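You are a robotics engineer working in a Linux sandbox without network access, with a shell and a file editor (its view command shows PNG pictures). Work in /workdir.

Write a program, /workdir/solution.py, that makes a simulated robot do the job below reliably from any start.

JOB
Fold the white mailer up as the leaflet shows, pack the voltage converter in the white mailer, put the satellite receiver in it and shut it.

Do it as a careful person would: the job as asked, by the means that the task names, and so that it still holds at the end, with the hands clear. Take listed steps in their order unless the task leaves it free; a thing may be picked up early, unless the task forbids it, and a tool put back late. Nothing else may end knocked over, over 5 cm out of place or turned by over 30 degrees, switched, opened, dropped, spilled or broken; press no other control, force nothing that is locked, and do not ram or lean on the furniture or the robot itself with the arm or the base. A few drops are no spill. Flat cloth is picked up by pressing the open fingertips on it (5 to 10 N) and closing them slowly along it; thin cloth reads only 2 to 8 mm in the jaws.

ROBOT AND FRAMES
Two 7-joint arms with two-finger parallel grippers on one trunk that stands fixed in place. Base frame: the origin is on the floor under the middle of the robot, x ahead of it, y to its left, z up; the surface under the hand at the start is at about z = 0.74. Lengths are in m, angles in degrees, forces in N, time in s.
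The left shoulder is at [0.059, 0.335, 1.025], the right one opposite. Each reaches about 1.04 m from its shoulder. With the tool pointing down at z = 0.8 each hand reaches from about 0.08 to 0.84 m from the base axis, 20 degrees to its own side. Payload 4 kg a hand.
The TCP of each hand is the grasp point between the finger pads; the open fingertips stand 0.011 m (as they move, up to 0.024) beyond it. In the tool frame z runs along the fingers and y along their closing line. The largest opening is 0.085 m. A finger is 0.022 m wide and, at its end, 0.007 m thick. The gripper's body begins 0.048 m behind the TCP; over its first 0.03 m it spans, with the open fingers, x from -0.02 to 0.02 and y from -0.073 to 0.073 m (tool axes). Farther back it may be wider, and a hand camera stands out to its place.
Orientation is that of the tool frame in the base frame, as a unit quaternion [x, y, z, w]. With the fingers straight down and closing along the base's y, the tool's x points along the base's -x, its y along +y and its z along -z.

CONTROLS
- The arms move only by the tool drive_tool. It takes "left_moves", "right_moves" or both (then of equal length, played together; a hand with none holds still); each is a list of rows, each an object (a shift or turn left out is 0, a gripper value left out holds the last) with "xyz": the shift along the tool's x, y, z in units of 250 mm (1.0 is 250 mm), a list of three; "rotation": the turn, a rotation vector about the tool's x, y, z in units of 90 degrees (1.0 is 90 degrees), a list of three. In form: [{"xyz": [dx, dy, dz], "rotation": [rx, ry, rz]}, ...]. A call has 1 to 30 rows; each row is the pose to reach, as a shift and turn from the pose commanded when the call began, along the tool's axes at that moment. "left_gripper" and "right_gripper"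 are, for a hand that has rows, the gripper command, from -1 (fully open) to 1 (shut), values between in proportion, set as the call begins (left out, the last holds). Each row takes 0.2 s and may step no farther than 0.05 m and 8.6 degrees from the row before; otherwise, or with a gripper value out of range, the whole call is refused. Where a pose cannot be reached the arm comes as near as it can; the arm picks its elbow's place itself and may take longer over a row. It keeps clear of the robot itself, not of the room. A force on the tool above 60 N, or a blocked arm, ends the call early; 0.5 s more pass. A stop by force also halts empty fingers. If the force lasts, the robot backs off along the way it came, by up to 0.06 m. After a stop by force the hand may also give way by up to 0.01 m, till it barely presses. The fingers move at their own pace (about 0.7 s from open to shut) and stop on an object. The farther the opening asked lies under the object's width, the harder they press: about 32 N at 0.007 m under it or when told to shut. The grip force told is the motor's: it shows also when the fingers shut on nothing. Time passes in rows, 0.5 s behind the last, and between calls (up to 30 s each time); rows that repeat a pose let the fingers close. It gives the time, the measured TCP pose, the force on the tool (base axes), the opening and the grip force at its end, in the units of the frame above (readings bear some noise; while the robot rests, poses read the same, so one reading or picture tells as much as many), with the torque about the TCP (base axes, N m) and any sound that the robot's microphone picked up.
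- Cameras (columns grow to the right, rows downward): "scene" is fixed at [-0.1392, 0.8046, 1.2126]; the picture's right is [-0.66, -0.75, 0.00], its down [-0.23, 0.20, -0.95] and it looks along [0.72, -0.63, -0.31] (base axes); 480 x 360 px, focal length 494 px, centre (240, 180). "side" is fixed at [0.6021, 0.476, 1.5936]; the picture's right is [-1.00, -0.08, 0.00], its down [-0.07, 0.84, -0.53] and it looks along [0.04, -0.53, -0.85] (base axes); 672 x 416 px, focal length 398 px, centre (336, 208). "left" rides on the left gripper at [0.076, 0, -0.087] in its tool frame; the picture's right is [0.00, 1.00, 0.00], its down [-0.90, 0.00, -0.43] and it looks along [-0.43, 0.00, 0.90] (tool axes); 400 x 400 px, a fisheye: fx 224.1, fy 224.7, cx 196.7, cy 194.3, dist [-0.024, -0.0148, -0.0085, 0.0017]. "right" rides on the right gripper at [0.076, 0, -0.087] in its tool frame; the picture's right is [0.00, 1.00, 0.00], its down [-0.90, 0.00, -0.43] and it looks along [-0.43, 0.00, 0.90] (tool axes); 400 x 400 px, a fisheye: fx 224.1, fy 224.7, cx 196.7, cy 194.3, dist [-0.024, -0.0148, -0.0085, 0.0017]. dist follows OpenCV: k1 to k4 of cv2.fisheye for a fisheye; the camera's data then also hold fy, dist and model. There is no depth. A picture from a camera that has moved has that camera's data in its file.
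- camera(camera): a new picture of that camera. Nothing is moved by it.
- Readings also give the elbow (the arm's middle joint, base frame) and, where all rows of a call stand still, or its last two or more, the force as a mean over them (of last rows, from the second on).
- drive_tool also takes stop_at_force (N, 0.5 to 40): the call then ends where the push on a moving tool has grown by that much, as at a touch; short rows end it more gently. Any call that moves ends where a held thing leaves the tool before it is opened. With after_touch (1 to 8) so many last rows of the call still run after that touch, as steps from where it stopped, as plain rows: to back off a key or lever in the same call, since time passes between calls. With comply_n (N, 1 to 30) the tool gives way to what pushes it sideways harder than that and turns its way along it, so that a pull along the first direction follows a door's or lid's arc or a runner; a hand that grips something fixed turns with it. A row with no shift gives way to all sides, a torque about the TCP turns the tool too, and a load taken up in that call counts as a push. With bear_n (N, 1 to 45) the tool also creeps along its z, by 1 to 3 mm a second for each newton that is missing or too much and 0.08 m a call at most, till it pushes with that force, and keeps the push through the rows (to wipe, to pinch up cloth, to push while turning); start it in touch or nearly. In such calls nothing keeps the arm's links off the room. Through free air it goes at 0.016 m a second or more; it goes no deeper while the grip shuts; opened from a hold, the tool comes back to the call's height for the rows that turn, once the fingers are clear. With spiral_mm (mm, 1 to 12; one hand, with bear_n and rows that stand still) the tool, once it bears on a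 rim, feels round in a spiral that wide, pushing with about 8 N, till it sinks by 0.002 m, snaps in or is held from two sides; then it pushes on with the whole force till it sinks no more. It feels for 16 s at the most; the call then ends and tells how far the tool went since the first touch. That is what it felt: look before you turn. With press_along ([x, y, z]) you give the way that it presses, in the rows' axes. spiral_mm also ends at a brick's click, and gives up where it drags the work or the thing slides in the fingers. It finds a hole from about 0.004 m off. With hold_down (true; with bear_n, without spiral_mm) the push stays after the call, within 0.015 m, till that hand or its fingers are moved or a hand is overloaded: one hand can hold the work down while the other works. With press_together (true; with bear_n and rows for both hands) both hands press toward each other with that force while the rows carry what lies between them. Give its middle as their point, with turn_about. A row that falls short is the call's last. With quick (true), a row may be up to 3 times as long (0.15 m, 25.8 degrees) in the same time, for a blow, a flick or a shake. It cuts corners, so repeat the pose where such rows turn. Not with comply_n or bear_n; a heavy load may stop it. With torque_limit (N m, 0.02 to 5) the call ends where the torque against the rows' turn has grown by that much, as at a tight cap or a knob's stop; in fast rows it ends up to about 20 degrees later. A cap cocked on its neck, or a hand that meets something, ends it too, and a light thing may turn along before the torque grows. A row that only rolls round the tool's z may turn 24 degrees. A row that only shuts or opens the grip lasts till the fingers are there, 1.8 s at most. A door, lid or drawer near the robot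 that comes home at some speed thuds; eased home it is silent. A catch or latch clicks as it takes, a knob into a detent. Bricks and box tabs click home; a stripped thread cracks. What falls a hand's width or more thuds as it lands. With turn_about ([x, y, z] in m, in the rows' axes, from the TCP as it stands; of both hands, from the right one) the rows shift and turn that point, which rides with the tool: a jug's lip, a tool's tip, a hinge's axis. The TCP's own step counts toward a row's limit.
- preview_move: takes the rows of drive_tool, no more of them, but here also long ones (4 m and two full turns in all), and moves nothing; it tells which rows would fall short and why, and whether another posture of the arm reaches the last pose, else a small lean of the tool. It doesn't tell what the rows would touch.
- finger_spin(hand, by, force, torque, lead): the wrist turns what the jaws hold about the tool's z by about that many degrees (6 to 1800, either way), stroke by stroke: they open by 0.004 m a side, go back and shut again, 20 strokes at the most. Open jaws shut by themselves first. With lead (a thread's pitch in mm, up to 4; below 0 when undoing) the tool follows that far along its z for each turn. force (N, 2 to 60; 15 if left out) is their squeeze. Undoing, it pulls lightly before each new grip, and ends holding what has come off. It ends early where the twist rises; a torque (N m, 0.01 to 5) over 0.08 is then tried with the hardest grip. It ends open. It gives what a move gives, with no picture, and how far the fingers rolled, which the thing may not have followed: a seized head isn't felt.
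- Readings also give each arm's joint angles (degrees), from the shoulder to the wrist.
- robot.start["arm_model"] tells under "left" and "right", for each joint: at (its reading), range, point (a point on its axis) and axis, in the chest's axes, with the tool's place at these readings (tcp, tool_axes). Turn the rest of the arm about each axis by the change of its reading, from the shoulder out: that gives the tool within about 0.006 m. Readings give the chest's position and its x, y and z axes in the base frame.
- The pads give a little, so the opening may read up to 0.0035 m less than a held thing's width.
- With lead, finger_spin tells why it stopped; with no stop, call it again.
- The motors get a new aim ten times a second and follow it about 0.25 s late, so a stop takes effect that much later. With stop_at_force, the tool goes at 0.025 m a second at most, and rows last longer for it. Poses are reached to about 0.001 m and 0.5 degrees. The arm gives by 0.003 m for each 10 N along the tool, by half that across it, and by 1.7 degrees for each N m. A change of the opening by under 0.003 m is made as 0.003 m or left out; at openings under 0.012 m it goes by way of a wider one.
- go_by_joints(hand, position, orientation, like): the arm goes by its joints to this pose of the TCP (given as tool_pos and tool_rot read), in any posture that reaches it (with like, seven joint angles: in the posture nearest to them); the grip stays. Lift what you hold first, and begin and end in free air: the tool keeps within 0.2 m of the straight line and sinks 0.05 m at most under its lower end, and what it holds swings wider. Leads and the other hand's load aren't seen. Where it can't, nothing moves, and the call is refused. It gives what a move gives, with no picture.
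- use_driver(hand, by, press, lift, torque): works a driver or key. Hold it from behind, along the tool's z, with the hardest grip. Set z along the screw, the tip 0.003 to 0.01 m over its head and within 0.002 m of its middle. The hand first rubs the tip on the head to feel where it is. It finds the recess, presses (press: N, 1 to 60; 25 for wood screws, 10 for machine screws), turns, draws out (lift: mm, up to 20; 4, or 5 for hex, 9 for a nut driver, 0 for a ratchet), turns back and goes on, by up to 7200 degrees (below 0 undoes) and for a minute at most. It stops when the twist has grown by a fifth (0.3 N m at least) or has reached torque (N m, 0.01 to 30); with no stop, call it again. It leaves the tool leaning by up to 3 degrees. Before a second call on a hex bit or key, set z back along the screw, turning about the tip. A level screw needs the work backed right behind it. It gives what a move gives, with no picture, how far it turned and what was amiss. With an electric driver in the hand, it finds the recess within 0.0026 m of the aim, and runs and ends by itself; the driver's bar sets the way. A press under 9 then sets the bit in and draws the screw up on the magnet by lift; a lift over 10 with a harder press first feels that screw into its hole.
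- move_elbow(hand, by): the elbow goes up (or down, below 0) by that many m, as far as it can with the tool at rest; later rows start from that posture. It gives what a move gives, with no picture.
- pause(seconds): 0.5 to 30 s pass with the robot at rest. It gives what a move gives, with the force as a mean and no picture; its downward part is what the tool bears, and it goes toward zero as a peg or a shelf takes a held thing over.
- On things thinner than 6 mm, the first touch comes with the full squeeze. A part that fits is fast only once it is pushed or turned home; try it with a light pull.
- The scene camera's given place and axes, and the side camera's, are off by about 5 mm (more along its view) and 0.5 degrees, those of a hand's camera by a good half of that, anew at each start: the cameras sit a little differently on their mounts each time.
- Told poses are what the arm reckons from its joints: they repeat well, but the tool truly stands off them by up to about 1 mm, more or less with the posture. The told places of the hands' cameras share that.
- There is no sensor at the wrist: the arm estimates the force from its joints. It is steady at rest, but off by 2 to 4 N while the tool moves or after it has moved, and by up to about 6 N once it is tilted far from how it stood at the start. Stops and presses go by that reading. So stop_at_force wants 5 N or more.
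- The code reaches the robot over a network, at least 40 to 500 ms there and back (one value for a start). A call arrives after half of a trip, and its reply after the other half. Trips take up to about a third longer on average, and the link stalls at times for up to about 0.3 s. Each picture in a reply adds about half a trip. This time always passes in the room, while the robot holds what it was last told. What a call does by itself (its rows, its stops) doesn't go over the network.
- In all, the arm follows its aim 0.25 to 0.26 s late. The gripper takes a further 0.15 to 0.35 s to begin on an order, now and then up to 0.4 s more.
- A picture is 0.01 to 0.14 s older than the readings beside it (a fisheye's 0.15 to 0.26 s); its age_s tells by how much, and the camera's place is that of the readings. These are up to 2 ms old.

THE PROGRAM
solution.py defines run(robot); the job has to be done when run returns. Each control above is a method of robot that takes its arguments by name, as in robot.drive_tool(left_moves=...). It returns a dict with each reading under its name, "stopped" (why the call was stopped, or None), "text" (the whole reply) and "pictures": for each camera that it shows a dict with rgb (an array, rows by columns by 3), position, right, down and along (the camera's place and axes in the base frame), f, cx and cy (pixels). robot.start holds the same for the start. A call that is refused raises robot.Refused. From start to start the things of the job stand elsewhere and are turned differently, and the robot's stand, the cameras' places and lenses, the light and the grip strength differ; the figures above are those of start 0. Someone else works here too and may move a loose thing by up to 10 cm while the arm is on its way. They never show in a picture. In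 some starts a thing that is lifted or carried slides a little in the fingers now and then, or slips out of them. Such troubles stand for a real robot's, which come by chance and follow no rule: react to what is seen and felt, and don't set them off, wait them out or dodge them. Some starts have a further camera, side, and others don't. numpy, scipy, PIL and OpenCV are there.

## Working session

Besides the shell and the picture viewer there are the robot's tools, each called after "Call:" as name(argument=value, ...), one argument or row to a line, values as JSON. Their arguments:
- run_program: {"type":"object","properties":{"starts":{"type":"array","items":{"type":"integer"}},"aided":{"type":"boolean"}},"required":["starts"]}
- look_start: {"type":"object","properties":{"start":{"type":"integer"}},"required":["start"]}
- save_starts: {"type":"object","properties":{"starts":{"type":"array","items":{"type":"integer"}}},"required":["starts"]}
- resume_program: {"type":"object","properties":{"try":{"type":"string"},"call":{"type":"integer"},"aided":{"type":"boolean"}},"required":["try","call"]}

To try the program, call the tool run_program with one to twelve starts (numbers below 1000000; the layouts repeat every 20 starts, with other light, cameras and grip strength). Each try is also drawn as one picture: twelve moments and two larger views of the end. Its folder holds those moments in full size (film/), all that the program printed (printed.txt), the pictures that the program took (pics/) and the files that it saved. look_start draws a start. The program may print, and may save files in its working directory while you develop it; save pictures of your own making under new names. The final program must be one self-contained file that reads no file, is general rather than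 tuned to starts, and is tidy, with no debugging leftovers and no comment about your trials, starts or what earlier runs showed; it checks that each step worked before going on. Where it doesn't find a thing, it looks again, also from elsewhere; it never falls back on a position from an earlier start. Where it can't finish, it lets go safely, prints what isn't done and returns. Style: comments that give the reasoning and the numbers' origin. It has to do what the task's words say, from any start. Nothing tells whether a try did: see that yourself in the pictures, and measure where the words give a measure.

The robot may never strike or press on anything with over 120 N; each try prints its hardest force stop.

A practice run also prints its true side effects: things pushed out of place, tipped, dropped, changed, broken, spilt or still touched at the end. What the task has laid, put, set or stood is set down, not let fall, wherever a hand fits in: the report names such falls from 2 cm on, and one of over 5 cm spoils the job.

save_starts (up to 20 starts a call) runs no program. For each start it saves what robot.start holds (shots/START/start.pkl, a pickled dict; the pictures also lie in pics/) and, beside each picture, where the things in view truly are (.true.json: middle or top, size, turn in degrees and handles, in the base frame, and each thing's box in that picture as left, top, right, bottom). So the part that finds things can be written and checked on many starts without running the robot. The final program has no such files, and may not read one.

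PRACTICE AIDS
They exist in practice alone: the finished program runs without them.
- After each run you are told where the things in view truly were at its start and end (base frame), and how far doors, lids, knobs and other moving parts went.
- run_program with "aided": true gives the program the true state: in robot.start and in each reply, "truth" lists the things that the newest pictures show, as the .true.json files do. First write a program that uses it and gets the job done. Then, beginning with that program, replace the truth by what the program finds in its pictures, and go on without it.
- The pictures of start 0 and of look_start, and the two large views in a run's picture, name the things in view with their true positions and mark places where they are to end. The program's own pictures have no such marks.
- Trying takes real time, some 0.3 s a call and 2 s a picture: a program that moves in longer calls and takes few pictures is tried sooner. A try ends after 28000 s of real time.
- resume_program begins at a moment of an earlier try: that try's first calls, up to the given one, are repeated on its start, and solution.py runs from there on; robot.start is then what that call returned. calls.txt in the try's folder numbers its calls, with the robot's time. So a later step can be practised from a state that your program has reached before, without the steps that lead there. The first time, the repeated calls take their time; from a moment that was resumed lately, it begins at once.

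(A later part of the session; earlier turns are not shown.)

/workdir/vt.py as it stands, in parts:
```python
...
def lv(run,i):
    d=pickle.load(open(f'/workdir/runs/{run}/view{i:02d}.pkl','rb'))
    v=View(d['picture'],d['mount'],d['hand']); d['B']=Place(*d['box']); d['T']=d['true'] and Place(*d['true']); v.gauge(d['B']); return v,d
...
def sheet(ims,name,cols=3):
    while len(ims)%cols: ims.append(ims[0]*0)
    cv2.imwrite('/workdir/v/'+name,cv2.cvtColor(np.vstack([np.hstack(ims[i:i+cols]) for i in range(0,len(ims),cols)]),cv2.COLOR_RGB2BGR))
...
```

```bash
cd /workdir; cat runs/078_start61/printed.txt | cut -c1-300; tail -32 runs/078_start61/log.txt | cut -c1-230; echo; echo ======; cat runs/078_start74/printed.txt | cut -c1-300; grep -n '==' runs/078_start74/log.txt | tail -2; sed -n '/== lock the right/,$p' runs/078_start74/log.txt | cut -c1-200 | head -70
```

```text
[88/25] 183s ear top R(54.5,-50.1,29.9) F(0,1,2) w0.0 o44 d=(-1.5,-0.1,-0.2) FW=57 RBE=85 RFE=169
[92/27] 188s look 225 d=(-1.8,0.1,-0.1) before d=(-1.6,-0.1,-0.1) RFE=86
[93/27] 190s judge {'right back ear': 90} 694 d=(-1.8,0.1,-0.1) 
[93/27] 190s judge {'right front ear': 90} 251 d=(-1.8,0.1,-0.1) 
[93/27] 190s == fold in the left ears d=(-1.8,0.1,-0.1) 
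[98/28] 197s glance 56 d=(0.3,1.3,0.1) before d=(-1.8,0.1,-0.2) 
[101/28] 207s ear top L(54.6,53.6,29.0) F(-1,-2,2) w0.0 o41 d=(-2.1,0.1,-0.1) LBE=168
[105/28] 218s ear top L(56.0,-50.5,29.6) F(-0,2,0) w0.0 o41 d=(-2.2,0.5,-0.2) LBE=89 LFE=171
[109/30] 223s look 221 d=(-1.8,-0.3,-0.2) before d=(-2.1,0.2,-0.3) LFE=87
[110/30] 225s judge {'left back ear': 90} 778 d=(-1.8,-0.3,-0.2) 
[110/30] 225s judge {'left front ear': 0} 77 d=(-1.8,-0.3,-0.2) 
[110/30] 225s RETRY d=(-1.8,-0.3,-0.2) 
[115/31] 231s glance 64 d=(0.5,-0.7,-0.2) before d=(-2.0,-0.1,-0.1) 
[118/31] 240s ear top L(55.1,-50.0,29.8) F(0,1,1) w0.0 o42 d=(-2.4,0.3,-0.1) LFE=169
[122/33] 246s look 217 d=(-1.5,-0.2,-0.2) before d=(-2.0,-0.2,-0.2) LFE=91
[123/33] 248s judge {'left back ear': 90} 781 d=(-1.5,-0.2,-0.2) 
[123/33] 248s judge {'left front ear': 0} 55 d=(-1.5,-0.2,-0.2) 
[123/33] 248s RETRY d=(-1.5,-0.2,-0.2) 
[128/34] 254s glance 64 d=(0.3,-0.3,-0.1) before d=(-1.8,-0.1,-0.1) 
[131/34] 264s ear top L(55.5,-50.9,29.6) F(1,2,1) w0.0 o43 d=(-2.1,0.3,-0.2) LFE=170
[135/36] 269s look 221 d=(-1.8,-0.1,-0.2) before d=(-2.1,0.2,-0.2) LFE=94
[136/36] 272s judge {'left back ear': 90} 754 d=(-1.8,-0.1,-0.2) 
[136/36] 272s judge {'left front ear': 0} 72 d=(-1.8,-0.1,-0.2) 
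[136/36] 272s RETRY d=(-1.8,-0.1,-0.2) 
[141/37] 278s glance 64 d=(0.5,-0.3,-0.3) before d=(-1.9,0.3,-0.3) 
[144/37] 288s ear top L(55.4,-49.8,30.0) F(1,1,0) w0.0 o42 d=(-2.0,0.3,-0.2) LFE=168
[148/39] 294s look 225 d=(-1.6,-0.1,-0.3) before d=(-2.0,-0.4,-0.3) LFE=95
[149/39] 296s judge {'left back ear': 90} 767 d=(-1.6,-0.1,-0.3) 
[149/39] 296s judge {'left front ear': 0} 79 d=(-1.6,-0.1,-0.3) 
[149/39] 296s RETRY d=(-1.6,-0.1,-0.3) 
Stopped: it does not look right. Not done: fold in the left ears, lock the right side wall, lock the left side wall, pack the voltage converter, pack the satellite receiver, fold in the left wing, fold in the right wing, fold the 
[149/39] 296s END d=(-1.6,-0.1,-0.3) 

======
47:[101/31] 193s == fold in the left ears d=(0.2,-0.7,0.1) 
54:[118/34] 226s == lock the right side wall d=(0.3,-0.3,0.1) 
[118/34] 226s == lock the right side wall d=(0.3,-0.3,0.1) 
[122/35] 230s glance 64 d=(-1.5,1.0,-0.2) before d=(0.3,-0.2,0.1) 
[124/35] 236s hook lag=5.6 aimed=-5.5 R(219.1,-0.0,-0.9) F(8,0,2) w61.9 o44 d=(0.5,-0.2,0.1) 
[125/35] 241s hooktop lag=2.8 R(201.7,0.0,46.9) F(6,-0,1) w61.6 o44 d=(0.4,-0.2,0.1) ROW=4 RWT=25 RIW=15
[127/35] 250s side over R(53.3,-0.1,86.7) F(0,1,5) w60.8 o44 d=(0.4,-0.1,0.0) RBE=98 ROW=93 RWT=46 RFE=97
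[131/37] 257s look 40 d=(4.3,-1.1,0.1) before d=(0.3,-0.1,-0.0) RBE=85 ROW=45 RWT=21 RIW=2 RFE=87
[134/39] 260s look 197 d=(2.1,-1.4,-0.3) before d=(0.4,-0.0,-0.1) 
[135/39] 263s judge {'right outer': 46, 'right top': 22, 'right inner': 5, 'front': 58, 'back': 58} 3404 d=(1.9,-1.5,-0.2) 
[137/39] 266s ears touch L(90.0,4.3,61.4) F(2,-0,9) w87.1 o2 d=(2.1,-1.4,-0.2) BW=56 FW=63
[138/39] 268s ears L(90.2,1.3,59.9) F(-0,-1,7) w58.8 o2 d=(2.1,-1.4,-0.2) BW=69 FW=72
[139/39] 269s ears L(90.5,0.9,56.5) F(1,-1,6) w40.0 o2 d=(2.1,-1.4,-0.2) BW=77 FW=79
[140/39] 270s ears L(88.0,6.4,47.5) F(0,-2,12) w20.7 o2 d=(2.1,-1.4,-0.3) BW=88 FW=93
  OFF [141] right 2.1 mm 0.2 deg
[144/39] 281s rolled R(47.5,-0.7,34.1) F(0,-1,3) w50.7 o11 d=(2.1,-1.4,-0.3) RBE=89 ROW=89 RWT=73 RIW=54 RFE=90
[149/39] 288s squeeze R(93.4,-0.5,20.1) F(1,1,1) w9.2 o12 d=(-1.3,-0.9,-0.4) LBE=90 LFE=91 RWT=68 RIW=112
[151/39] 294s shut R(90.2,36.2,28.4) F(3,-1,9) w10.4 o10 d=(1.4,10.7,3.7) LBE=85 BW=90 LFE=84 RWT=63 RIW=117
[155/39] 300s eased clicks=0 R(90.1,36.5,22.9) F(2,-0,6) w10.4 o10 d=(0.8,11.0,3.2) RWT=69 RIW=111
[157/39] 304s shut R(89.7,36.0,25.7) F(3,-2,2) w9.5 o7 d=(0.3,11.4,2.4) RWT=64 RIW=116
[161/39] 310s eased clicks=0 R(89.6,36.1,22.7) F(4,-3,10) w10.1 o9 d=(0.2,11.4,2.4) RWT=68 RIW=112
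[163/39] 314s shut R(90.4,36.6,26.1) F(3,-1,3) w9.5 o6 d=(0.8,10.7,1.9) RWT=63 RIW=116
[167/39] 320s eased clicks=0 R(90.4,36.9,23.2) F(4,-3,6) w9.5 o5 d=(0.8,11.3,1.9) RWT=68 RIW=112
[174/41] 329s look 133 d=(2.2,1.9,0.5) before d=(17.0,-17.7,-10.4) LBE=65 BW=66 LOW=3 RBE=85 LFE=67 ROW=50 RWT=40 RIW=69 RFE=87
  OFF [175] right 2.0 mm 0.4 deg
[178/43] 331s look 136 d=(2.6,1.0,0.4) before d=(2.2,1.9,0.5) 
[179/43] 332s judge {'right outer': 48, 'right top': 48, 'right inner': 36, 'front': 66, 'back': 66} 126 d=(2.6,1.0,0.4) 
[181/45] 332s look 141 d=(2.6,1.0,0.3) before d=(2.6,1.0,0.4) 
[182/45] 333s judge {'right outer': 48, 'right top': 48, 'right inner': 36, 'front': 66, 'back': 66} 118 d=(2.6,1.0,0.3) 
[182/45] 333s RETRY d=(2.6,1.0,0.3) 
[183/46] 333s glance 76 d=(2.8,0.6,0.0) before d=(2.6,1.0,0.3) 
[185/46] 337s ears touch L(91.0,4.2,61.3) F(-1,-1,11) w85.7 o0 d=(2.5,1.1,0.5) FW=70
[186/46] 338s ears L(90.4,0.4,59.0) F(-0,-1,6) w61.3 o0 d=(2.5,1.1,0.5) BW=75 FW=78
[187/46] 339s ears L(90.2,-0.1,55.7) F(-1,-1,4) w41.2 o0 d=(2.5,1.1,0.5) BW=66 FW=87
[188/46] 340s ears L(88.9,5.2,42.8) F(-0,-2,1) w19.9 o0 d=(2.5,1.5,0.8) LOW=0 FW=68
[190/46] 348s rolled R(33.2,0.6,60.9) F(-3,-4,35) w55.7 o1 d=(-32.7,5.1,-1.1) RBE=128 FW=74 ROW=75 RWT=35 RIW=78 RFE=136
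[195/46] 355s squeeze R(95.0,-0.4,21.8) F(-1,1,0) w8.1 o2 d=(-1.1,3.0,0.2) BW=60 RBE=107 FW=63 ROW=88 RWT=63 RIW=120 RFE=108 tilt1
[197/46] 365s shut R(89.8,36.9,30.9) F(-1,0,8) w8.4 o2 d=(-3.1,19.7,-0.7) 
[203/46] 374s eased clicks=0 R(91.5,36.5,23.7) F(-0,2,4) w8.1 o2 d=(-0.3,10.1,0.0) RBE=112 FW=75 RWT=68 RIW=115 RFE=112 tilt2
[205/46] 378s shut R(91.7,36.4,27.8) F(0,1,2) w8.1 o2 d=(-0.5,8.8,-0.4) FW=70 RWT=65 RIW=118 tilt1
[209/46] 384s eased clicks=0 R(91.3,36.4,22.2) F(-0,1,4) w8.1 o2 d=(-0.6,8.9,-0.0) RWT=70 RIW=113
[211/46] 392s shut R(91.7,37.1,27.6) F(2,2,2) w8.1 o2 d=(-1.1,10.5,-1.0) FW=67 RWT=65 RIW=118 RFE=110 tilt1
[216/46] 400s eased clicks=0 R(92.0,36.3,22.8) F(-0,0,3) w8.1 o2 d=(-0.8,11.0,-0.7) RWT=70 RIW=113 tilt2
  MOVED [218] white mailer [0.45  0.079 0.747] -> [0.426, 0.105, 0.741] -110.0 hands [0.454, 0.1595, 0.8072] [0.403, -0.0138, 0.8532]
[223/48] 408s look 116 d=(2.9,18.2,5.8) before d=(-29.8,-15.3,-8.4) BW=57 RBE=88 ROW=49 RWT=66 RIW=116 RFE=89
[226/50] 411s look 190 d=(2.9,18.0,5.6) before d=(-29.9,-15.3,-8.4) 
[229/52] 414s look 96 d=(2.5,18.3,6.0) before d=(2.9,18.0,5.6) 
[232/54] 417s look 143 d=(0.9,18.1,5.7) before d=(2.9,18.0,5.6) 
[233/54] 419s judge {'right outer': 0, 'right top': 0, 'right inner': 0, 'front': 58, 'back': 58} 2062 d=(0.9,18.1,5.7) 
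[235/56] 419s look 104 d=(2.1,0.9,1.0) before d=(0.9,18.1,5.7) 
[238/58] 422s look 193 d=(2.3,5.4,2.1) before d=(0.9,18.1,5.7) 
[239/58] 424s judge {'right outer': 0, 'right top': 0, 'right inner': 0, 'front': 58, 'back': 58} 1582 d=(2.3,5.4,2.1) 
[239/58] 424s RETRY d=(2.3,5.4,2.1) 
  MOVED [240] white mailer [0.426 0.105 0.741] -> [0.438, 0.123, 0.741] -112.0 hands [0.4815, 0.2368, 0.7924] [0.3644, -0.0183, 0.7923]
  MOVED [241] white mailer [0.438 0.123 0.741] -> [0.444, 0.134, 0.741] -112.0 hands [0.4823, 0.2367, 0.7686] [0.3641, -0.019, 0.7676]
[241/58] 429s drag L(138.2,13.2,5.1) F(1,-1,8) w0.0 o5 d=(-31.1,11.2,-0.1) FW=63 ROW=-0 RWT=41 RIW=74
[241/58] 429s drag R(139.6,-12.4,4.6) F(-0,0,5) w0.0 o8 d=(-31.1,11.2,-0.1) 
  MOVED [242] white mailer [0.444 0.134 0.741] -> [0.452, 0.118, 0.741] -99.0 hands [0.4657, 0.2202, 0.8474] [0.4645, -0.0547, 0.848]
[245/60] 434s look 141 d=(3.6,0.5,0.7) before d=(-36.0,-10.6,-10.8) LFE=70 ROW=22 RIW=71
[248/62] 436s look 129 d=(2.2,1.1,0.8) before d=(3.6,0.5,0.7) 
[251/64] 439s look 285 d=(2.1,0.5,0.6) before d=(3.6,0.5,0.7) 
[252/64] 442s goal 0.460 0.085 d=(2.1,0.5,0.6) 
  OFF [253] right 2.4 mm 0.4 deg
[255/64] 447s drag L(134.7,12.0,4.8) F(1,-1,9) w0.0 o16 d=(0.0,1.4,0.4) ROW=-0 RWT=58 RIW=124
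[255/64] 447s drag R(129.6,9.4,8.9) F(1,-1,16) w0.0 o9 d=(0.0,1.4,0.4) 
[259/66] 452s look 140 d=(2.6,1.0,0.4) before d=(-0.6,4.2,-1.0) ROW=14 RWT=40 RIW=75
[260/66] 453s goal 0.460 0.085 d=(2.6,1.0,0.4) 
[264/67] 458s glance 0 d=(2.5,2.3,0.1) before d=(2.5,1.0,0.4) 
[269/67] 466s UPSET no edge was felt d=(2.6,1.0,0.4) ROW=-0 RWT=57 RIW=105
[274/69] 474s look 129 d=(2.7,1.4,0.6) before d=(2.6,1.0,0.4) ROW=13 RWT=40 RIW=75
[277/71] 477s look 309 d=(2.3,0.0,0.1) before d=(2.6,1.0,0.4) 
[278/71] 480s judge {'right outer': 0, 'right top': 0, 'right inner': 0, 'front': 58, 'back': 58} 1564 d=(2.3,0.0,0.1) 
```

```bash
cd /workdir; grep -H -E ' (squeeze|shut|eased|seated)' runs/078_start*/log.txt | sed 's#runs/078_start##; s#/log.txt##' | grep -v '^74' | cut -c1-170; cat t26.py; cat t33.py
```

```text
61:Stopped: it does not look right. Not done: fold in the left ears, lock the right side wall, lock the left side wall, pack the voltage converter, pack the satellite rec
64:[137/35] 275s squeeze R(94.1,-0.2,22.1) F(-1,1,2) w9.2 o9 d=(-0.4,1.0,-0.3) LFE=90 RIW=111 RWT=69
64:[139/35] 280s shut R(90.6,37.1,27.3) F(-2,3,-0) w9.2 o11 d=(0.2,1.0,-0.4) 
64:[143/35] 286s eased clicks=2 R(90.4,37.8,24.8) F(-1,1,5) w9.7 o10 d=(-0.0,1.0,-0.4) RIW=96 RWT=85
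64:[146/35] 292s seated R(87.3,-0.0,64.3) F(4,-8,32) w0.0 o10 d=(-0.2,1.4,-0.4) RIW=86 RWT=94
64:[177/39] 356s squeeze L(94.3,0.3,20.7) F(0,0,1) w9.7 o0 d=(0.3,-0.0,0.0) LWT=80 LIW=100
64:[179/39] 361s shut L(90.8,37.1,27.2) F(-2,-2,0) w9.7 o-1 d=(-1.0,0.3,-0.3) 
64:[183/39] 366s eased clicks=2 L(90.3,38.1,26.5) F(-2,-2,10) w9.7 o-0 d=(-0.3,0.3,-0.3) LWT=85 LIW=95
64:[186/39] 372s seated L(87.8,0.5,64.8) F(3,-6,32) w0.0 o-0 d=(0.7,0.3,-0.3) LWT=94 LIW=86
64:[297/64] 538s == shut the lid d=(-0.1,-2.0,-0.2) 
64:The mailer is folded, packed and shut.
65:[165/43] 367s squeeze R(96.2,-0.6,21.4) F(-3,2,1) w17.6 o4 d=(0.6,0.8,-0.0) LFE=92 FW=89 RWT=78 RIW=91
65:[167/43] 370s squeeze R(92.6,0.8,20.8) F(-2,-0,1) w9.5 o6 d=(-2.7,1.0,-0.1) LBE=95 RIW=100
65:[169/43] 375s shut R(89.2,37.0,27.6) F(-4,1,-0) w9.5 o6 d=(-2.1,0.7,-0.4) RWT=81
65:[173/43] 383s eased clicks=2 R(89.5,38.2,22.8) F(-4,1,-1) w9.5 o7 d=(-2.1,1.0,-0.1) RWT=92 RIW=89 tilt1
65:[176/43] 390s seated R(85.7,-0.5,64.2) F(5,-8,32) w0.0 o5 d=(-0.6,1.2,-0.3) LBE=92 RBE=90
65:[206/47] 462s squeeze L(97.5,0.4,22.0) F(-3,2,-0) w20.3 o5 d=(-2.0,2.3,-0.3) LWT=87 LIW=78
65:[208/47] 466s squeeze L(96.7,0.1,21.8) F(1,2,-1) w18.4 o10 d=(-1.7,2.0,-0.6) LWT=80 LIW=88
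65:[210/47] 469s squeeze L(96.0,0.3,22.6) F(5,2,1) w9.5 o6 d=(-1.0,2.0,-0.6) LWT=72 LIW=108
65:[212/47] 474s shut L(91.7,37.2,27.5) F(2,1,-2) w9.5 o7 d=(-2.0,1.0,0.0) LWT=80 LIW=100
65:[217/47] 483s eased clicks=2 L(91.4,37.5,22.2) F(2,3,-0) w9.5 o8 d=(-1.3,1.0,0.0) LWT=93 LIW=87
65:[220/47] 490s seated L(87.2,-0.2,64.1) F(2,-6,34) w0.0 o4 d=(-2.3,1.0,0.0) 
65:[333/72] 705s == shut the lid d=(0.5,0.3,-0.1) 
65:The mailer is folded, packed and shut.
67:[140/33] 297s squeeze R(95.8,0.9,21.6) F(-3,-0,5) w20.8 o10 d=(0.5,1.0,0.5) RWT=88 RIW=77
67:[142/33] 300s squeeze R(95.8,-0.2,22.0) F(3,1,5) w16.8 o9 d=(0.5,0.7,0.3) RWT=77 RIW=94
67:[144/33] 304s squeeze R(94.1,0.2,21.9) F(1,0,6) w9.6 o9 d=(-0.8,1.5,0.5) RWT=70 RIW=110
67:[146/33] 308s shut R(89.6,37.1,27.4) F(-2,-1,-0) w9.1 o9 d=(-0.5,1.6,0.4) 
67:[150/33] 315s eased clicks=2 R(89.3,37.4,24.9) F(-1,-3,2) w9.6 o10 d=(-0.4,1.6,0.4) RWT=84 RIW=97
67:[153/33] 322s seated R(86.6,0.6,64.4) F(6,-5,32) w0.0 o8 d=(-0.3,1.6,0.4) RWT=94 RIW=86
67:[182/37] 384s squeeze L(95.5,0.3,22.7) F(0,3,4) w9.1 o7 d=(-1.3,0.0,0.0) LWT=71 LIW=109
67:[184/37] 389s shut L(90.6,36.9,26.8) F(-2,2,-0) w9.6 o8 d=(-1.0,-1.0,0.0) LWT=80 LIW=100
67:[188/37] 395s eased clicks=2 L(90.7,37.6,24.4) F(-0,2,5) w9.6 o9 d=(-1.0,-0.7,0.3) LWT=87 LIW=93
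67:[191/37] 402s seated L(87.0,0.3,65.0) F(5,-3,31) w0.0 o3 d=(-1.0,-1.0,0.0) LFE=90 LWT=94 LIW=86
67:[302/62] 582s == shut the lid d=(-0.6,-1.8,0.5) 
67:The mailer is folded, packed and shut.
69:[156/38] 290s squeeze R(94.9,0.5,22.9) F(-1,-0,5) w9.2 o8 d=(0.9,0.5,0.6) RIW=107 RWT=73
69:[158/38] 295s shut R(90.2,37.3,27.4) F(-3,-1,-0) w9.6 o8 d=(1.0,0.7,0.4) RIW=104 RWT=76
69:[163/38] 302s eased clicks=2 R(89.8,38.0,22.8) F(-4,2,2) w9.6 o9 d=(0.5,0.8,0.3) RIW=93 RWT=88
69:[166/38] 308s seated R(86.5,0.3,65.0) F(3,-7,31) w0.0 o7 d=(0.5,0.8,0.3) RIW=86 RWT=94
69:[196/42] 368s squeeze L(94.2,-0.0,22.4) F(-0,-1,6) w9.2 o6 d=(-0.0,-1.0,0.0) LWT=69 LIW=111
69:[198/42] 373s shut L(90.7,37.4,27.0) F(-1,-3,1) w9.6 o6 d=(-0.7,-2.0,0.0) LWT=79 LIW=101
69:[203/42] 379s eased clicks=2 L(90.5,37.8,23.1) F(-1,1,3) w9.6 o6 d=(-0.7,-2.3,0.3) LWT=87 LIW=93
69:[206/42] 385s seated L(86.5,-0.0,64.3) F(4,-11,33) w0.0 o3 d=(-0.7,-2.0,0.0) LWT=94 LIW=86
69:[319/69] 569s == shut the lid d=(-0.3,-0.8,0.2) 
69:Stopped: it does not look right. Not done: shut the lid.
70:[129/31] 251s squeeze R(93.1,0.7,21.2) F(-3,1,0) w9.2 o6 d=(-1.8,0.6,-0.4) LBE=93 FW=90 LFE=91 RIW=111
70:[131/31] 256s shut R(89.5,36.0,29.6) F(-0,-1,6) w9.6 o6 d=(-0.2,18.3,2.3) LBE=87 LFE=84 RIW=115 RWT=65
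70:[137/31] 264s eased clicks=2 R(89.0,37.0,25.8) F(1,-1,4) w9.6 o4 d=(-0.4,19.8,1.5) RIW=97 RWT=83
70:[140/31] 270s seated R(86.4,0.2,64.5) F(5,-5,32) w0.0 o4 d=(-0.3,19.6,1.9) RIW=86 RWT=94
70:[173/37] 331s squeeze L(95.6,-0.1,24.2) F(2,-1,5) w9.2 o9 d=(-1.0,-0.7,-0.3) LWT=71 LIW=109
70:[175/37] 336s shut L(91.2,36.7,27.9) F(-1,2,2) w9.6 o7 d=(-1.3,-2.0,0.0) LWT=80 LIW=100
70:[178/37] 341s eased clicks=2 L(90.8,37.0,27.7) F(0,2,9) w9.6 o5 d=(-1.0,-2.0,0.0) 
70:[181/37] 347s seated L(87.4,0.2,64.5) F(2,-8,35) w0.0 o6 d=(-1.3,-2.7,-0.3) LWT=94 LIW=86
70:[293/62] 527s == shut the lid d=(1.4,-2.2,-0.1) 
70:The mailer is folded, packed and shut.
73:[133/31] 284s squeeze R(94.5,0.4,22.5) F(4,-0,5) w9.2 o3 d=(-0.2,1.6,-0.2) RIW=110 RWT=70
73:[135/31] 289s shut R(89.8,37.9,26.8) F(2,-1,0) w9.2 o5 d=(-0.3,2.1,-0.3) 
73:[139/31] 295s eased clicks=2 R(89.7,38.6,25.7) F(-0,-0,7) w9.6 o6 d=(-0.6,2.4,-0.2) RIW=99 RWT=81
73:[142/31] 301s seated R(86.1,0.5,64.0) F(8,-8,34) w0.0 o6 d=(0.8,0.8,-1.1) RIW=86 RWT=94
73:[172/35] 364s squeeze L(96.4,1.3,22.3) F(0,-0,7) w9.2 o12 d=(-2.0,-1.0,0.0) LWT=70 LIW=111
73:[174/35] 370s shut L(92.3,37.6,27.1) F(2,3,-1) w9.6 o12 d=(-2.0,-2.7,0.3) LWT=80 LIW=100
73:[177/35] 375s eased clicks=2 L(92.4,38.2,26.8) F(1,1,10) w9.6 o6 d=(-2.0,-2.7,0.3) 
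73:[180/35] 382s seated L(87.3,0.5,64.3) F(1,-7,35) w0.0 o7 d=(-2.0,-3.3,0.3) LWT=94 LIW=86
73:[290/60] 558s == shut the lid d=(-0.3,-2.4,0.4) 
73:The mailer is folded, packed and shut.
76:[161/40] 342s squeeze R(97.0,1.4,21.6) F(1,1,2) w18.2 o12 d=(1.4,0.7,0.0) RIW=88 RWT=80
76:[163/40] 345s squeeze R(94.9,0.9,20.9) F(4,-1,-1) w9.5 o11 d=(-0.1,1.7,0.1) RIW=110 RWT=70
76:[165/40] 351s shut R(90.4,36.8,26.7) F(1,-2,-0) w9.5 o11 d=(-0.0,1.4,-0.2) RIW=104 RWT=76
76:[169/40] 358s eased clicks=2 R(90.5,37.8,25.5) F(1,-4,5) w9.5 o12 d=(0.1,1.4,-0.2) RIW=96 RWT=84
76:[172/40] 365s seated R(86.9,-0.0,64.3) F(8,-8,33) w0.0 o10 d=(0.1,1.8,0.0) RIW=86 RWT=94
76:[203/44] 433s squeeze L(94.5,0.5,20.8) F(2,1,-1) w9.1 o0 d=(0.3,-0.0,0.0) LWT=79 LIW=101
76:[205/44] 438s shut L(90.3,37.4,26.8) F(-0,3,2) w9.5 o-1 d=(-0.3,-0.0,0.0) 
76:[208/44] 443s eased clicks=2 L(89.8,38.1,26.0) F(1,2,8) w9.5 o0 d=(0.0,0.3,-0.3) LWT=83 LIW=97
76:[211/44] 450s seated L(85.8,0.8,64.3) F(4,-8,35) w0.0 o-2 d=(-0.3,-0.0,0.0) LWT=94 LIW=86
76:[325/71] 654s == shut the lid d=(0.4,-0.2,0.0) 
76:Stopped: it does not look right. Not done: shut the lid.
79:[139/33] 331s squeeze R(94.5,0.8,21.3) F(2,0,3) w9.2 o10 d=(-0.5,-0.0,-0.2) RIW=111
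79:[141/33] 337s shut R(91.2,36.9,28.7) F(3,-1,5) w10.5 o10 d=(2.0,8.7,3.3) RIW=114 RWT=66 LFE=87
79:[146/33] 346s eased clicks=0 R(91.1,36.4,20.8) F(3,-1,0) w10.5 o10 d=(2.2,8.1,2.7) RIW=104 RWT=77 LBE=88
79:[148/33] 350s shut R(90.9,37.5,28.6) F(3,-1,4) w10.1 o8 d=(1.9,9.9,2.3) RWT=74
79:[153/33] 360s eased clicks=2 R(90.8,37.2,21.8) F(3,1,-0) w10.1 o8 d=(1.2,9.2,1.9) RIW=92 RWT=88
79:[156/33] 367s seated R(87.4,0.4,64.4) F(7,-7,33) w0.0 o7 d=(1.1,9.3,1.8) RIW=86 RWT=94
79:[185/37] 439s squeeze L(96.0,0.4,22.3) F(2,1,5) w9.7 o10 d=(-1.0,-0.3,-0.3) LWT=71 LIW=109
79:[187/37] 444s shut L(90.8,37.2,26.7) F(2,0,1) w9.7 o12 d=(-1.0,-0.7,-0.3) LWT=81 LIW=100
79:[191/37] 452s eased clicks=2 L(90.9,37.7,21.6) F(1,-1,-1) w9.7 o10 d=(-1.0,-0.7,-0.3) LWT=95 LIW=86
79:[194/37] 459s seated L(87.8,0.5,64.8) F(5,-8,35) w0.0 o10 d=(-1.0,-1.0,0.0) 
79:[304/62] 680s == shut the lid d=(0.0,-1.5,-0.2) 
79:The mailer is folded, packed and shut.
from vt import *
run=sys.argv[1]; ims=[]
for i in sys.argv[2:]:
    v,d=lv(run,int(i)); im=np.uint8(v.rgb).copy(); cv2.putText(im,i,(5,20),0,0.7,(255,255,0),2); ims.append(im)
sheet(ims,'a.png',4)
# clearance of quick rows against the true panels
import sys,pickle,numpy as np,glob
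from plan import clear_panels
from scipy.spatial.transform import Rotation as Rt
K={'front wall':'F','back wall':'B','lid':'L','tuck flap':'T'}
for s in('right','left'):
    K.update({s+' outer wall':s[0]+'O',s+' wall top':s[0]+'T',s+' inner wall':s[0]+'I',s+' front ear':s[0]+'F',s+' back ear':s[0]+'B',s+' lid wing':s[0]+'W'})
f=open(f'runs/{sys.argv[1]}/trace.pkl','rb'); T=[]
try:
    while 1: T.append(pickle.load(f))
except EOFError: pass
for t in T:
    if not t['args'].get('quick'): continue
    ang={K[k[13:]]:v for k,v in t['was'][0].items()}; x,y,yaw=t['box']; A=Rt.from_euler('z',yaw,degrees=True).as_matrix()
    for i,h in enumerate(('left','right')):
        rows=t['args'].get(h+'_moves')
        if not rows: continue
        p0,R0=t['aims'][i]; P=[(p0,R0)]+[(p0+R0@np.array(r['xyz'])*0.25,R0@Rt.from_rotvec(np.array(r['rotation'])*np.pi/2).as_matrix()) for r in rows]
        worst=None
        for (a,Ra),(b,Rb) in zip(P,P[1:]):
            if np.allclose(a,b) and np.allclose(Ra,Rb): continue
            for k in (0.5,1):
                p=a+(b-a)*k; R=Ra@Rt.from_rotvec(Rt.from_matrix(Ra.T@Rb).as_rotvec()*k).as_matrix()
                q=A.T@(p-[x,y,0.74]); c=clear_panels((q,A.T@R),max(t['was'][1][i],t['widths'][i])/1000,ang,0.012)
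                if c:
                    m=min(float(z.split('=')[1]) for z in c.split())
                    if not worst or m<worst[0]: worst=m,c,np.round(q*1000).astype(int).tolist()
        if worst: print(t['n'],h,worst[1],worst[2])
```

```bash
cd /workdir; sed -n '143,160p' runs/078_start74/calls.txt | cut -c1-250; python t26.py 078_start61 29 30; ls runs/078_start74 | head -20
```

```text
143 278.9 s drive_tool
144 280.8 s drive_tool
145 282.0 s drive_tool
146 283.1 s drive_tool
147 284.8 s drive_tool
148 286.5 s drive_tool
149 287.6 s drive_tool
150 291.4 s drive_tool
151 293.7 s drive_tool
152 295.3 s drive_tool
153 296.5 s drive_tool
154 297.4 s drive_tool
155 299.8 s drive_tool
156 302.1 s drive_tool
157 304.3 s drive_tool
158 305.8 s drive_tool
159 307.0 s drive_tool
160 308.0 s drive_tool
calls.txt
film
film.png
log.txt
pics
printed.txt
solution.py
trace.pkl
view00.pkl
view01.pkl
view02.pkl
view03.pkl
view04.pkl
view05.pkl
view06.pkl
view07.pkl
view08.pkl
view09.pkl
view10.pkl
view11.pkl
```

View /workdir/v/a.png

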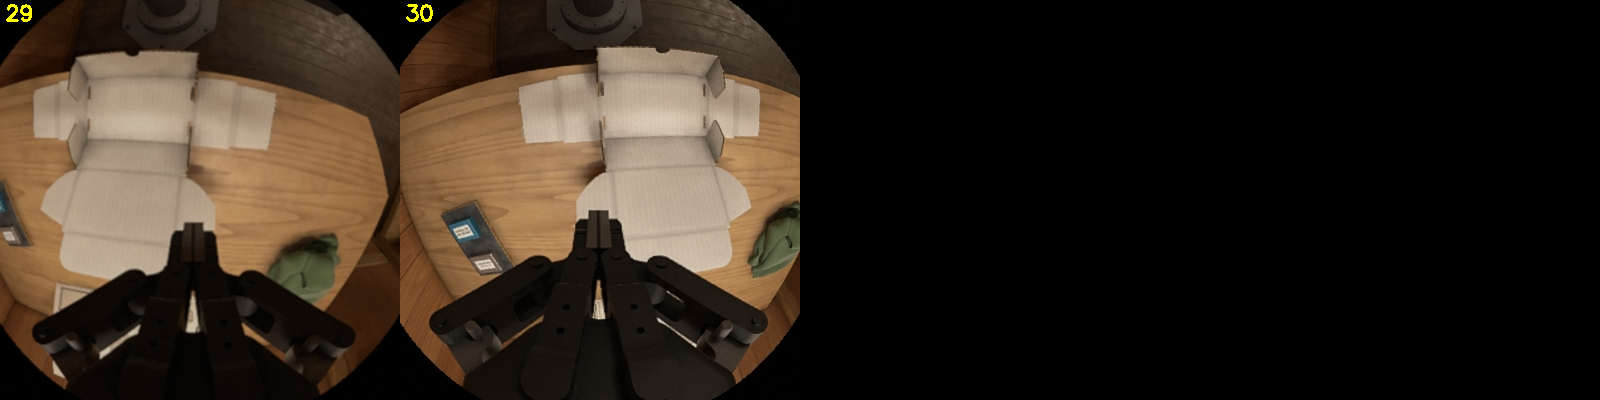

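```bash
cd /workdir; cat vt.py; python - <<'E'
from vt import *
import glob
ims=[]
for r in sorted(glob.glob('runs/07[68]_start*')):
    r=r[5:]
    fs=sorted(glob.glob(f'runs/{r}/view*.pkl'))
    v,d=lv(r,len(fs)-1); im=np.uint8(v.rgb).copy()[:260]; cv2.putText(im,r[-2:],(5,20),0,0.7,(255,255,0),2); ims.append(im)
sheet(ims,'a.png',5)
E
for s in 69 76; do sed -n '/== shut the lid/,$p' runs/078_start$s/log.txt | cut -c1-200 | head -30; done
```

```text
import sys,pickle,glob,numpy as np,cv2
exec(''.join(open(f).read() for f in sorted(glob.glob('/workdir/src/[a-y]_*.py'))))
from tools_common import project
def note(h,t,*a): print(t,end=' ')
def lv(run,i):
    d=pickle.load(open(f'/workdir/runs/{run}/view{i:02d}.pkl','rb'))
    v=View(d['picture'],d['mount'],d['hand']); d['B']=Place(*d['box']); d['T']=d['true'] and Place(*d['true']); v.gauge(d['B']); return v,d
def pix(v,P):
    p=dict(v.picture); p.update(position=v.eye,right=v.axes[:,0],down=v.axes[:,1],along=v.axes[:,2]); return project(p,np.asarray(P))
def draw(v,place=None,angles=None,k=2,pts=None):
    im=cv2.resize(np.uint8(v.rgb),None,fx=k,fy=k,interpolation=cv2.INTER_CUBIC)
    if place:
        for n,(c,_) in folded(angles).items():
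            for i in range(len(c)):
                q=(pix(v,place.base(np.linspace(c[i-1],c[i],12)))+0.5)*k-0.5
                cv2.polylines(im,[np.int32(q*16)],False,(255,0,0),1,cv2.LINE_AA,4)
    if pts is not None:
        for q in (pix(v,pts)+0.5)*k-0.5: cv2.circle(im,tuple(np.int32(q)),2,(0,255,0),-1)
    return im
def sheet(ims,name,cols=3):
    while len(ims)%cols: ims.append(ims[0]*0)
    cv2.imwrite('/workdir/v/'+name,cv2.cvtColor(np.vstack([np.hstack(ims[i:i+cols]) for i in range(0,len(ims),cols)]),cv2.COLOR_RGB2BGR))
if __name__=='__main__':
    ims=[]
    for i in sys.argv[2:]:
        v,d=lv(sys.argv[1],int(i)); P=d['T'] or d['B']
        r=find_edges(v,P,folded(d['angles']),4)[0]
        ims.append(draw(v,P,d['angles'],1.5,v.eye+r@v.axes.T))
    sheet(ims,'a.png',min(3,len(ims)))
[319/69] 569s == shut the lid d=(-0.3,-0.8,0.2) 
[325/69] 579s pinch L(89.1,-10.4,41.4) F(-2,-3,0) w9.6 o-0 d=(1.1,-1.0,0.0) 
[330/71] 585s look 124 d=(-0.3,-1.6,-0.0) before d=(0.7,-1.3,-0.3) 
[333/73] 587s look 347 d=(-0.4,-1.4,-0.3) before d=(0.7,-1.3,-0.3) 
[337/73] 601s tucked R(-0.2,-22.2,75.5) F(-3,1,4) w41.2 o-0 d=(-0.2,0.9,0.1) L=67 TF=117
[338/73] 604s lid down R(0.0,-34.9,58.6) F(1,1,7) w56.0 o-0 d=(-0.0,-2.1,0.1) FW=89 L=91 TF=88
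[342/75] 609s look 398 d=(-1.0,-1.4,-0.1) before d=(-0.4,-2.1,0.1) 
[343/75] 610s judge {'lid': 72, 'flap': 0} 473 d=(-1.0,-1.4,-0.1) 
[343/75] 610s RETRY d=(-1.0,-1.4,-0.1) 
[345/75] 618s tucked R(0.3,-23.4,71.3) F(-3,0,-1) w40.0 o-2 d=(-0.8,-1.4,-0.1) 
[346/75] 621s lid down R(-0.3,-35.0,58.6) F(0,2,8) w56.0 o-1 d=(-0.7,-1.4,-0.1) 
[350/77] 626s look 406 d=(0.0,-1.8,-0.3) before d=(-1.0,-1.4,-0.1) 
[351/77] 628s judge {'lid': 72, 'flap': 0} 525 d=(0.0,-1.8,-0.3) 
[351/77] 628s RETRY d=(0.0,-1.8,-0.3) 
[353/77] 638s tucked R(-0.4,-24.0,71.4) F(-3,0,0) w40.0 o-2 d=(0.2,-1.8,-0.3) 
[354/77] 640s lid down R(-0.8,-35.6,59.1) F(0,1,7) w56.0 o-2 d=(0.4,-1.8,-0.3) 
[358/79] 645s look 383 d=(-1.3,-1.6,-0.1) before d=(0.0,-1.8,-0.3) 
[359/79] 646s judge {'lid': 72, 'flap': 0} 489 d=(-1.3,-1.6,-0.1) 
[359/79] 646s RETRY d=(-1.3,-1.6,-0.1) 
[361/79] 655s tucked R(-0.1,-24.2,70.7) F(-3,-0,0) w40.0 o1 d=(-1.1,-1.6,-0.1) 
[362/79] 657s lid down R(-1.0,-35.5,59.2) F(1,1,7) w55.6 o1 d=(-0.9,-1.6,-0.1) 
[366/81] 662s look 325 d=(-0.8,-1.4,-0.2) before d=(-1.3,-1.6,-0.1) 
[367/81] 664s judge {'lid': 72, 'flap': 0} 512 d=(-0.8,-1.4,-0.2) 
[367/81] 664s RETRY d=(-0.8,-1.4,-0.2) 
Stopped: it does not look right. Not done: shut the lid.
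[367/81] 664s END d=(-0.8,-1.4,-0.2) 
[325/71] 654s == shut the lid d=(0.4,-0.2,0.0) 
[331/71] 665s pinch L(89.4,-11.4,42.3) F(0,1,1) w9.5 o0 d=(1.1,-1.0,0.0) LIW=90
[336/73] 671s look 96 d=(0.5,-0.6,0.0) before d=(0.7,-1.0,0.0) 
[339/75] 674s look 416 d=(0.4,-0.8,-0.2) before d=(0.7,-1.0,0.0) 
[343/75] 689s tucked R(-0.5,-22.8,75.7) F(0,-3,3) w41.0 o-1 d=(0.5,0.2,-0.2) L=67 TF=116
[344/75] 692s lid down R(-0.3,-35.2,58.3) F(1,1,6) w55.5 o-1 d=(0.5,-2.8,-0.2) FW=89 L=91 TF=88
[348/77] 697s look 386 d=(0.1,-1.1,0.0) before d=(0.4,-2.8,-0.2) 
[349/77] 699s judge {'lid': 72, 'flap': 0} 401 d=(0.1,-1.1,0.0) 
[349/77] 699s RETRY d=(0.1,-1.1,0.0) 
[351/77] 709s tucked R(-0.1,-23.8,71.7) F(2,-3,0) w39.9 o-1 d=(0.2,-1.1,0.0) 
[352/77] 712s lid down R(-0.8,-35.7,58.5) F(1,0,6) w55.5 o-1 d=(0.2,-1.1,0.0) 
[356/79] 717s look 373 d=(-0.7,-0.6,0.0) before d=(0.1,-1.1,0.0) 
[357/79] 719s judge {'lid': 72, 'flap': 0} 488 d=(-0.7,-0.6,0.0) 
[357/79] 719s RETRY d=(-0.7,-0.6,0.0) 
[359/79] 728s tucked R(-0.4,-24.3,72.1) F(0,-2,1) w39.9 o-3 d=(-0.5,-0.6,0.0) 
[360/79] 730s lid down R(-0.1,-35.8,58.4) F(2,0,8) w55.5 o-2 d=(-0.5,-0.6,0.0) 
[364/81] 736s look 379 d=(-0.2,-0.6,0.1) before d=(-0.7,-0.6,0.0) 
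[365/81] 738s judge {'lid': 72, 'flap': 0} 401 d=(-0.2,-0.6,0.1) 
[365/81] 738s RETRY d=(-0.2,-0.6,0.1) 
[367/81] 746s tucked R(-0.8,-24.2,71.3) F(1,-2,-0) w39.9 o-3 d=(-0.0,-0.6,0.1) 
[368/81] 749s lid down R(-0.6,-36.3,58.6) F(2,-0,7) w55.5 o-3 d=(-0.0,-0.6,0.1) 
[372/83] 755s look 376 d=(0.3,-0.9,0.0) before d=(-0.2,-0.6,0.1) 
[373/83] 757s judge {'lid': 72, 'flap': 0} 393 d=(0.3,-0.9,0.0) 
[373/83] 757s RETRY d=(0.3,-0.9,0.0) 
Stopped: it does not look right. Not done: shut the lid.
[373/83] 757s END d=(0.3,-0.9,0.0) 
```

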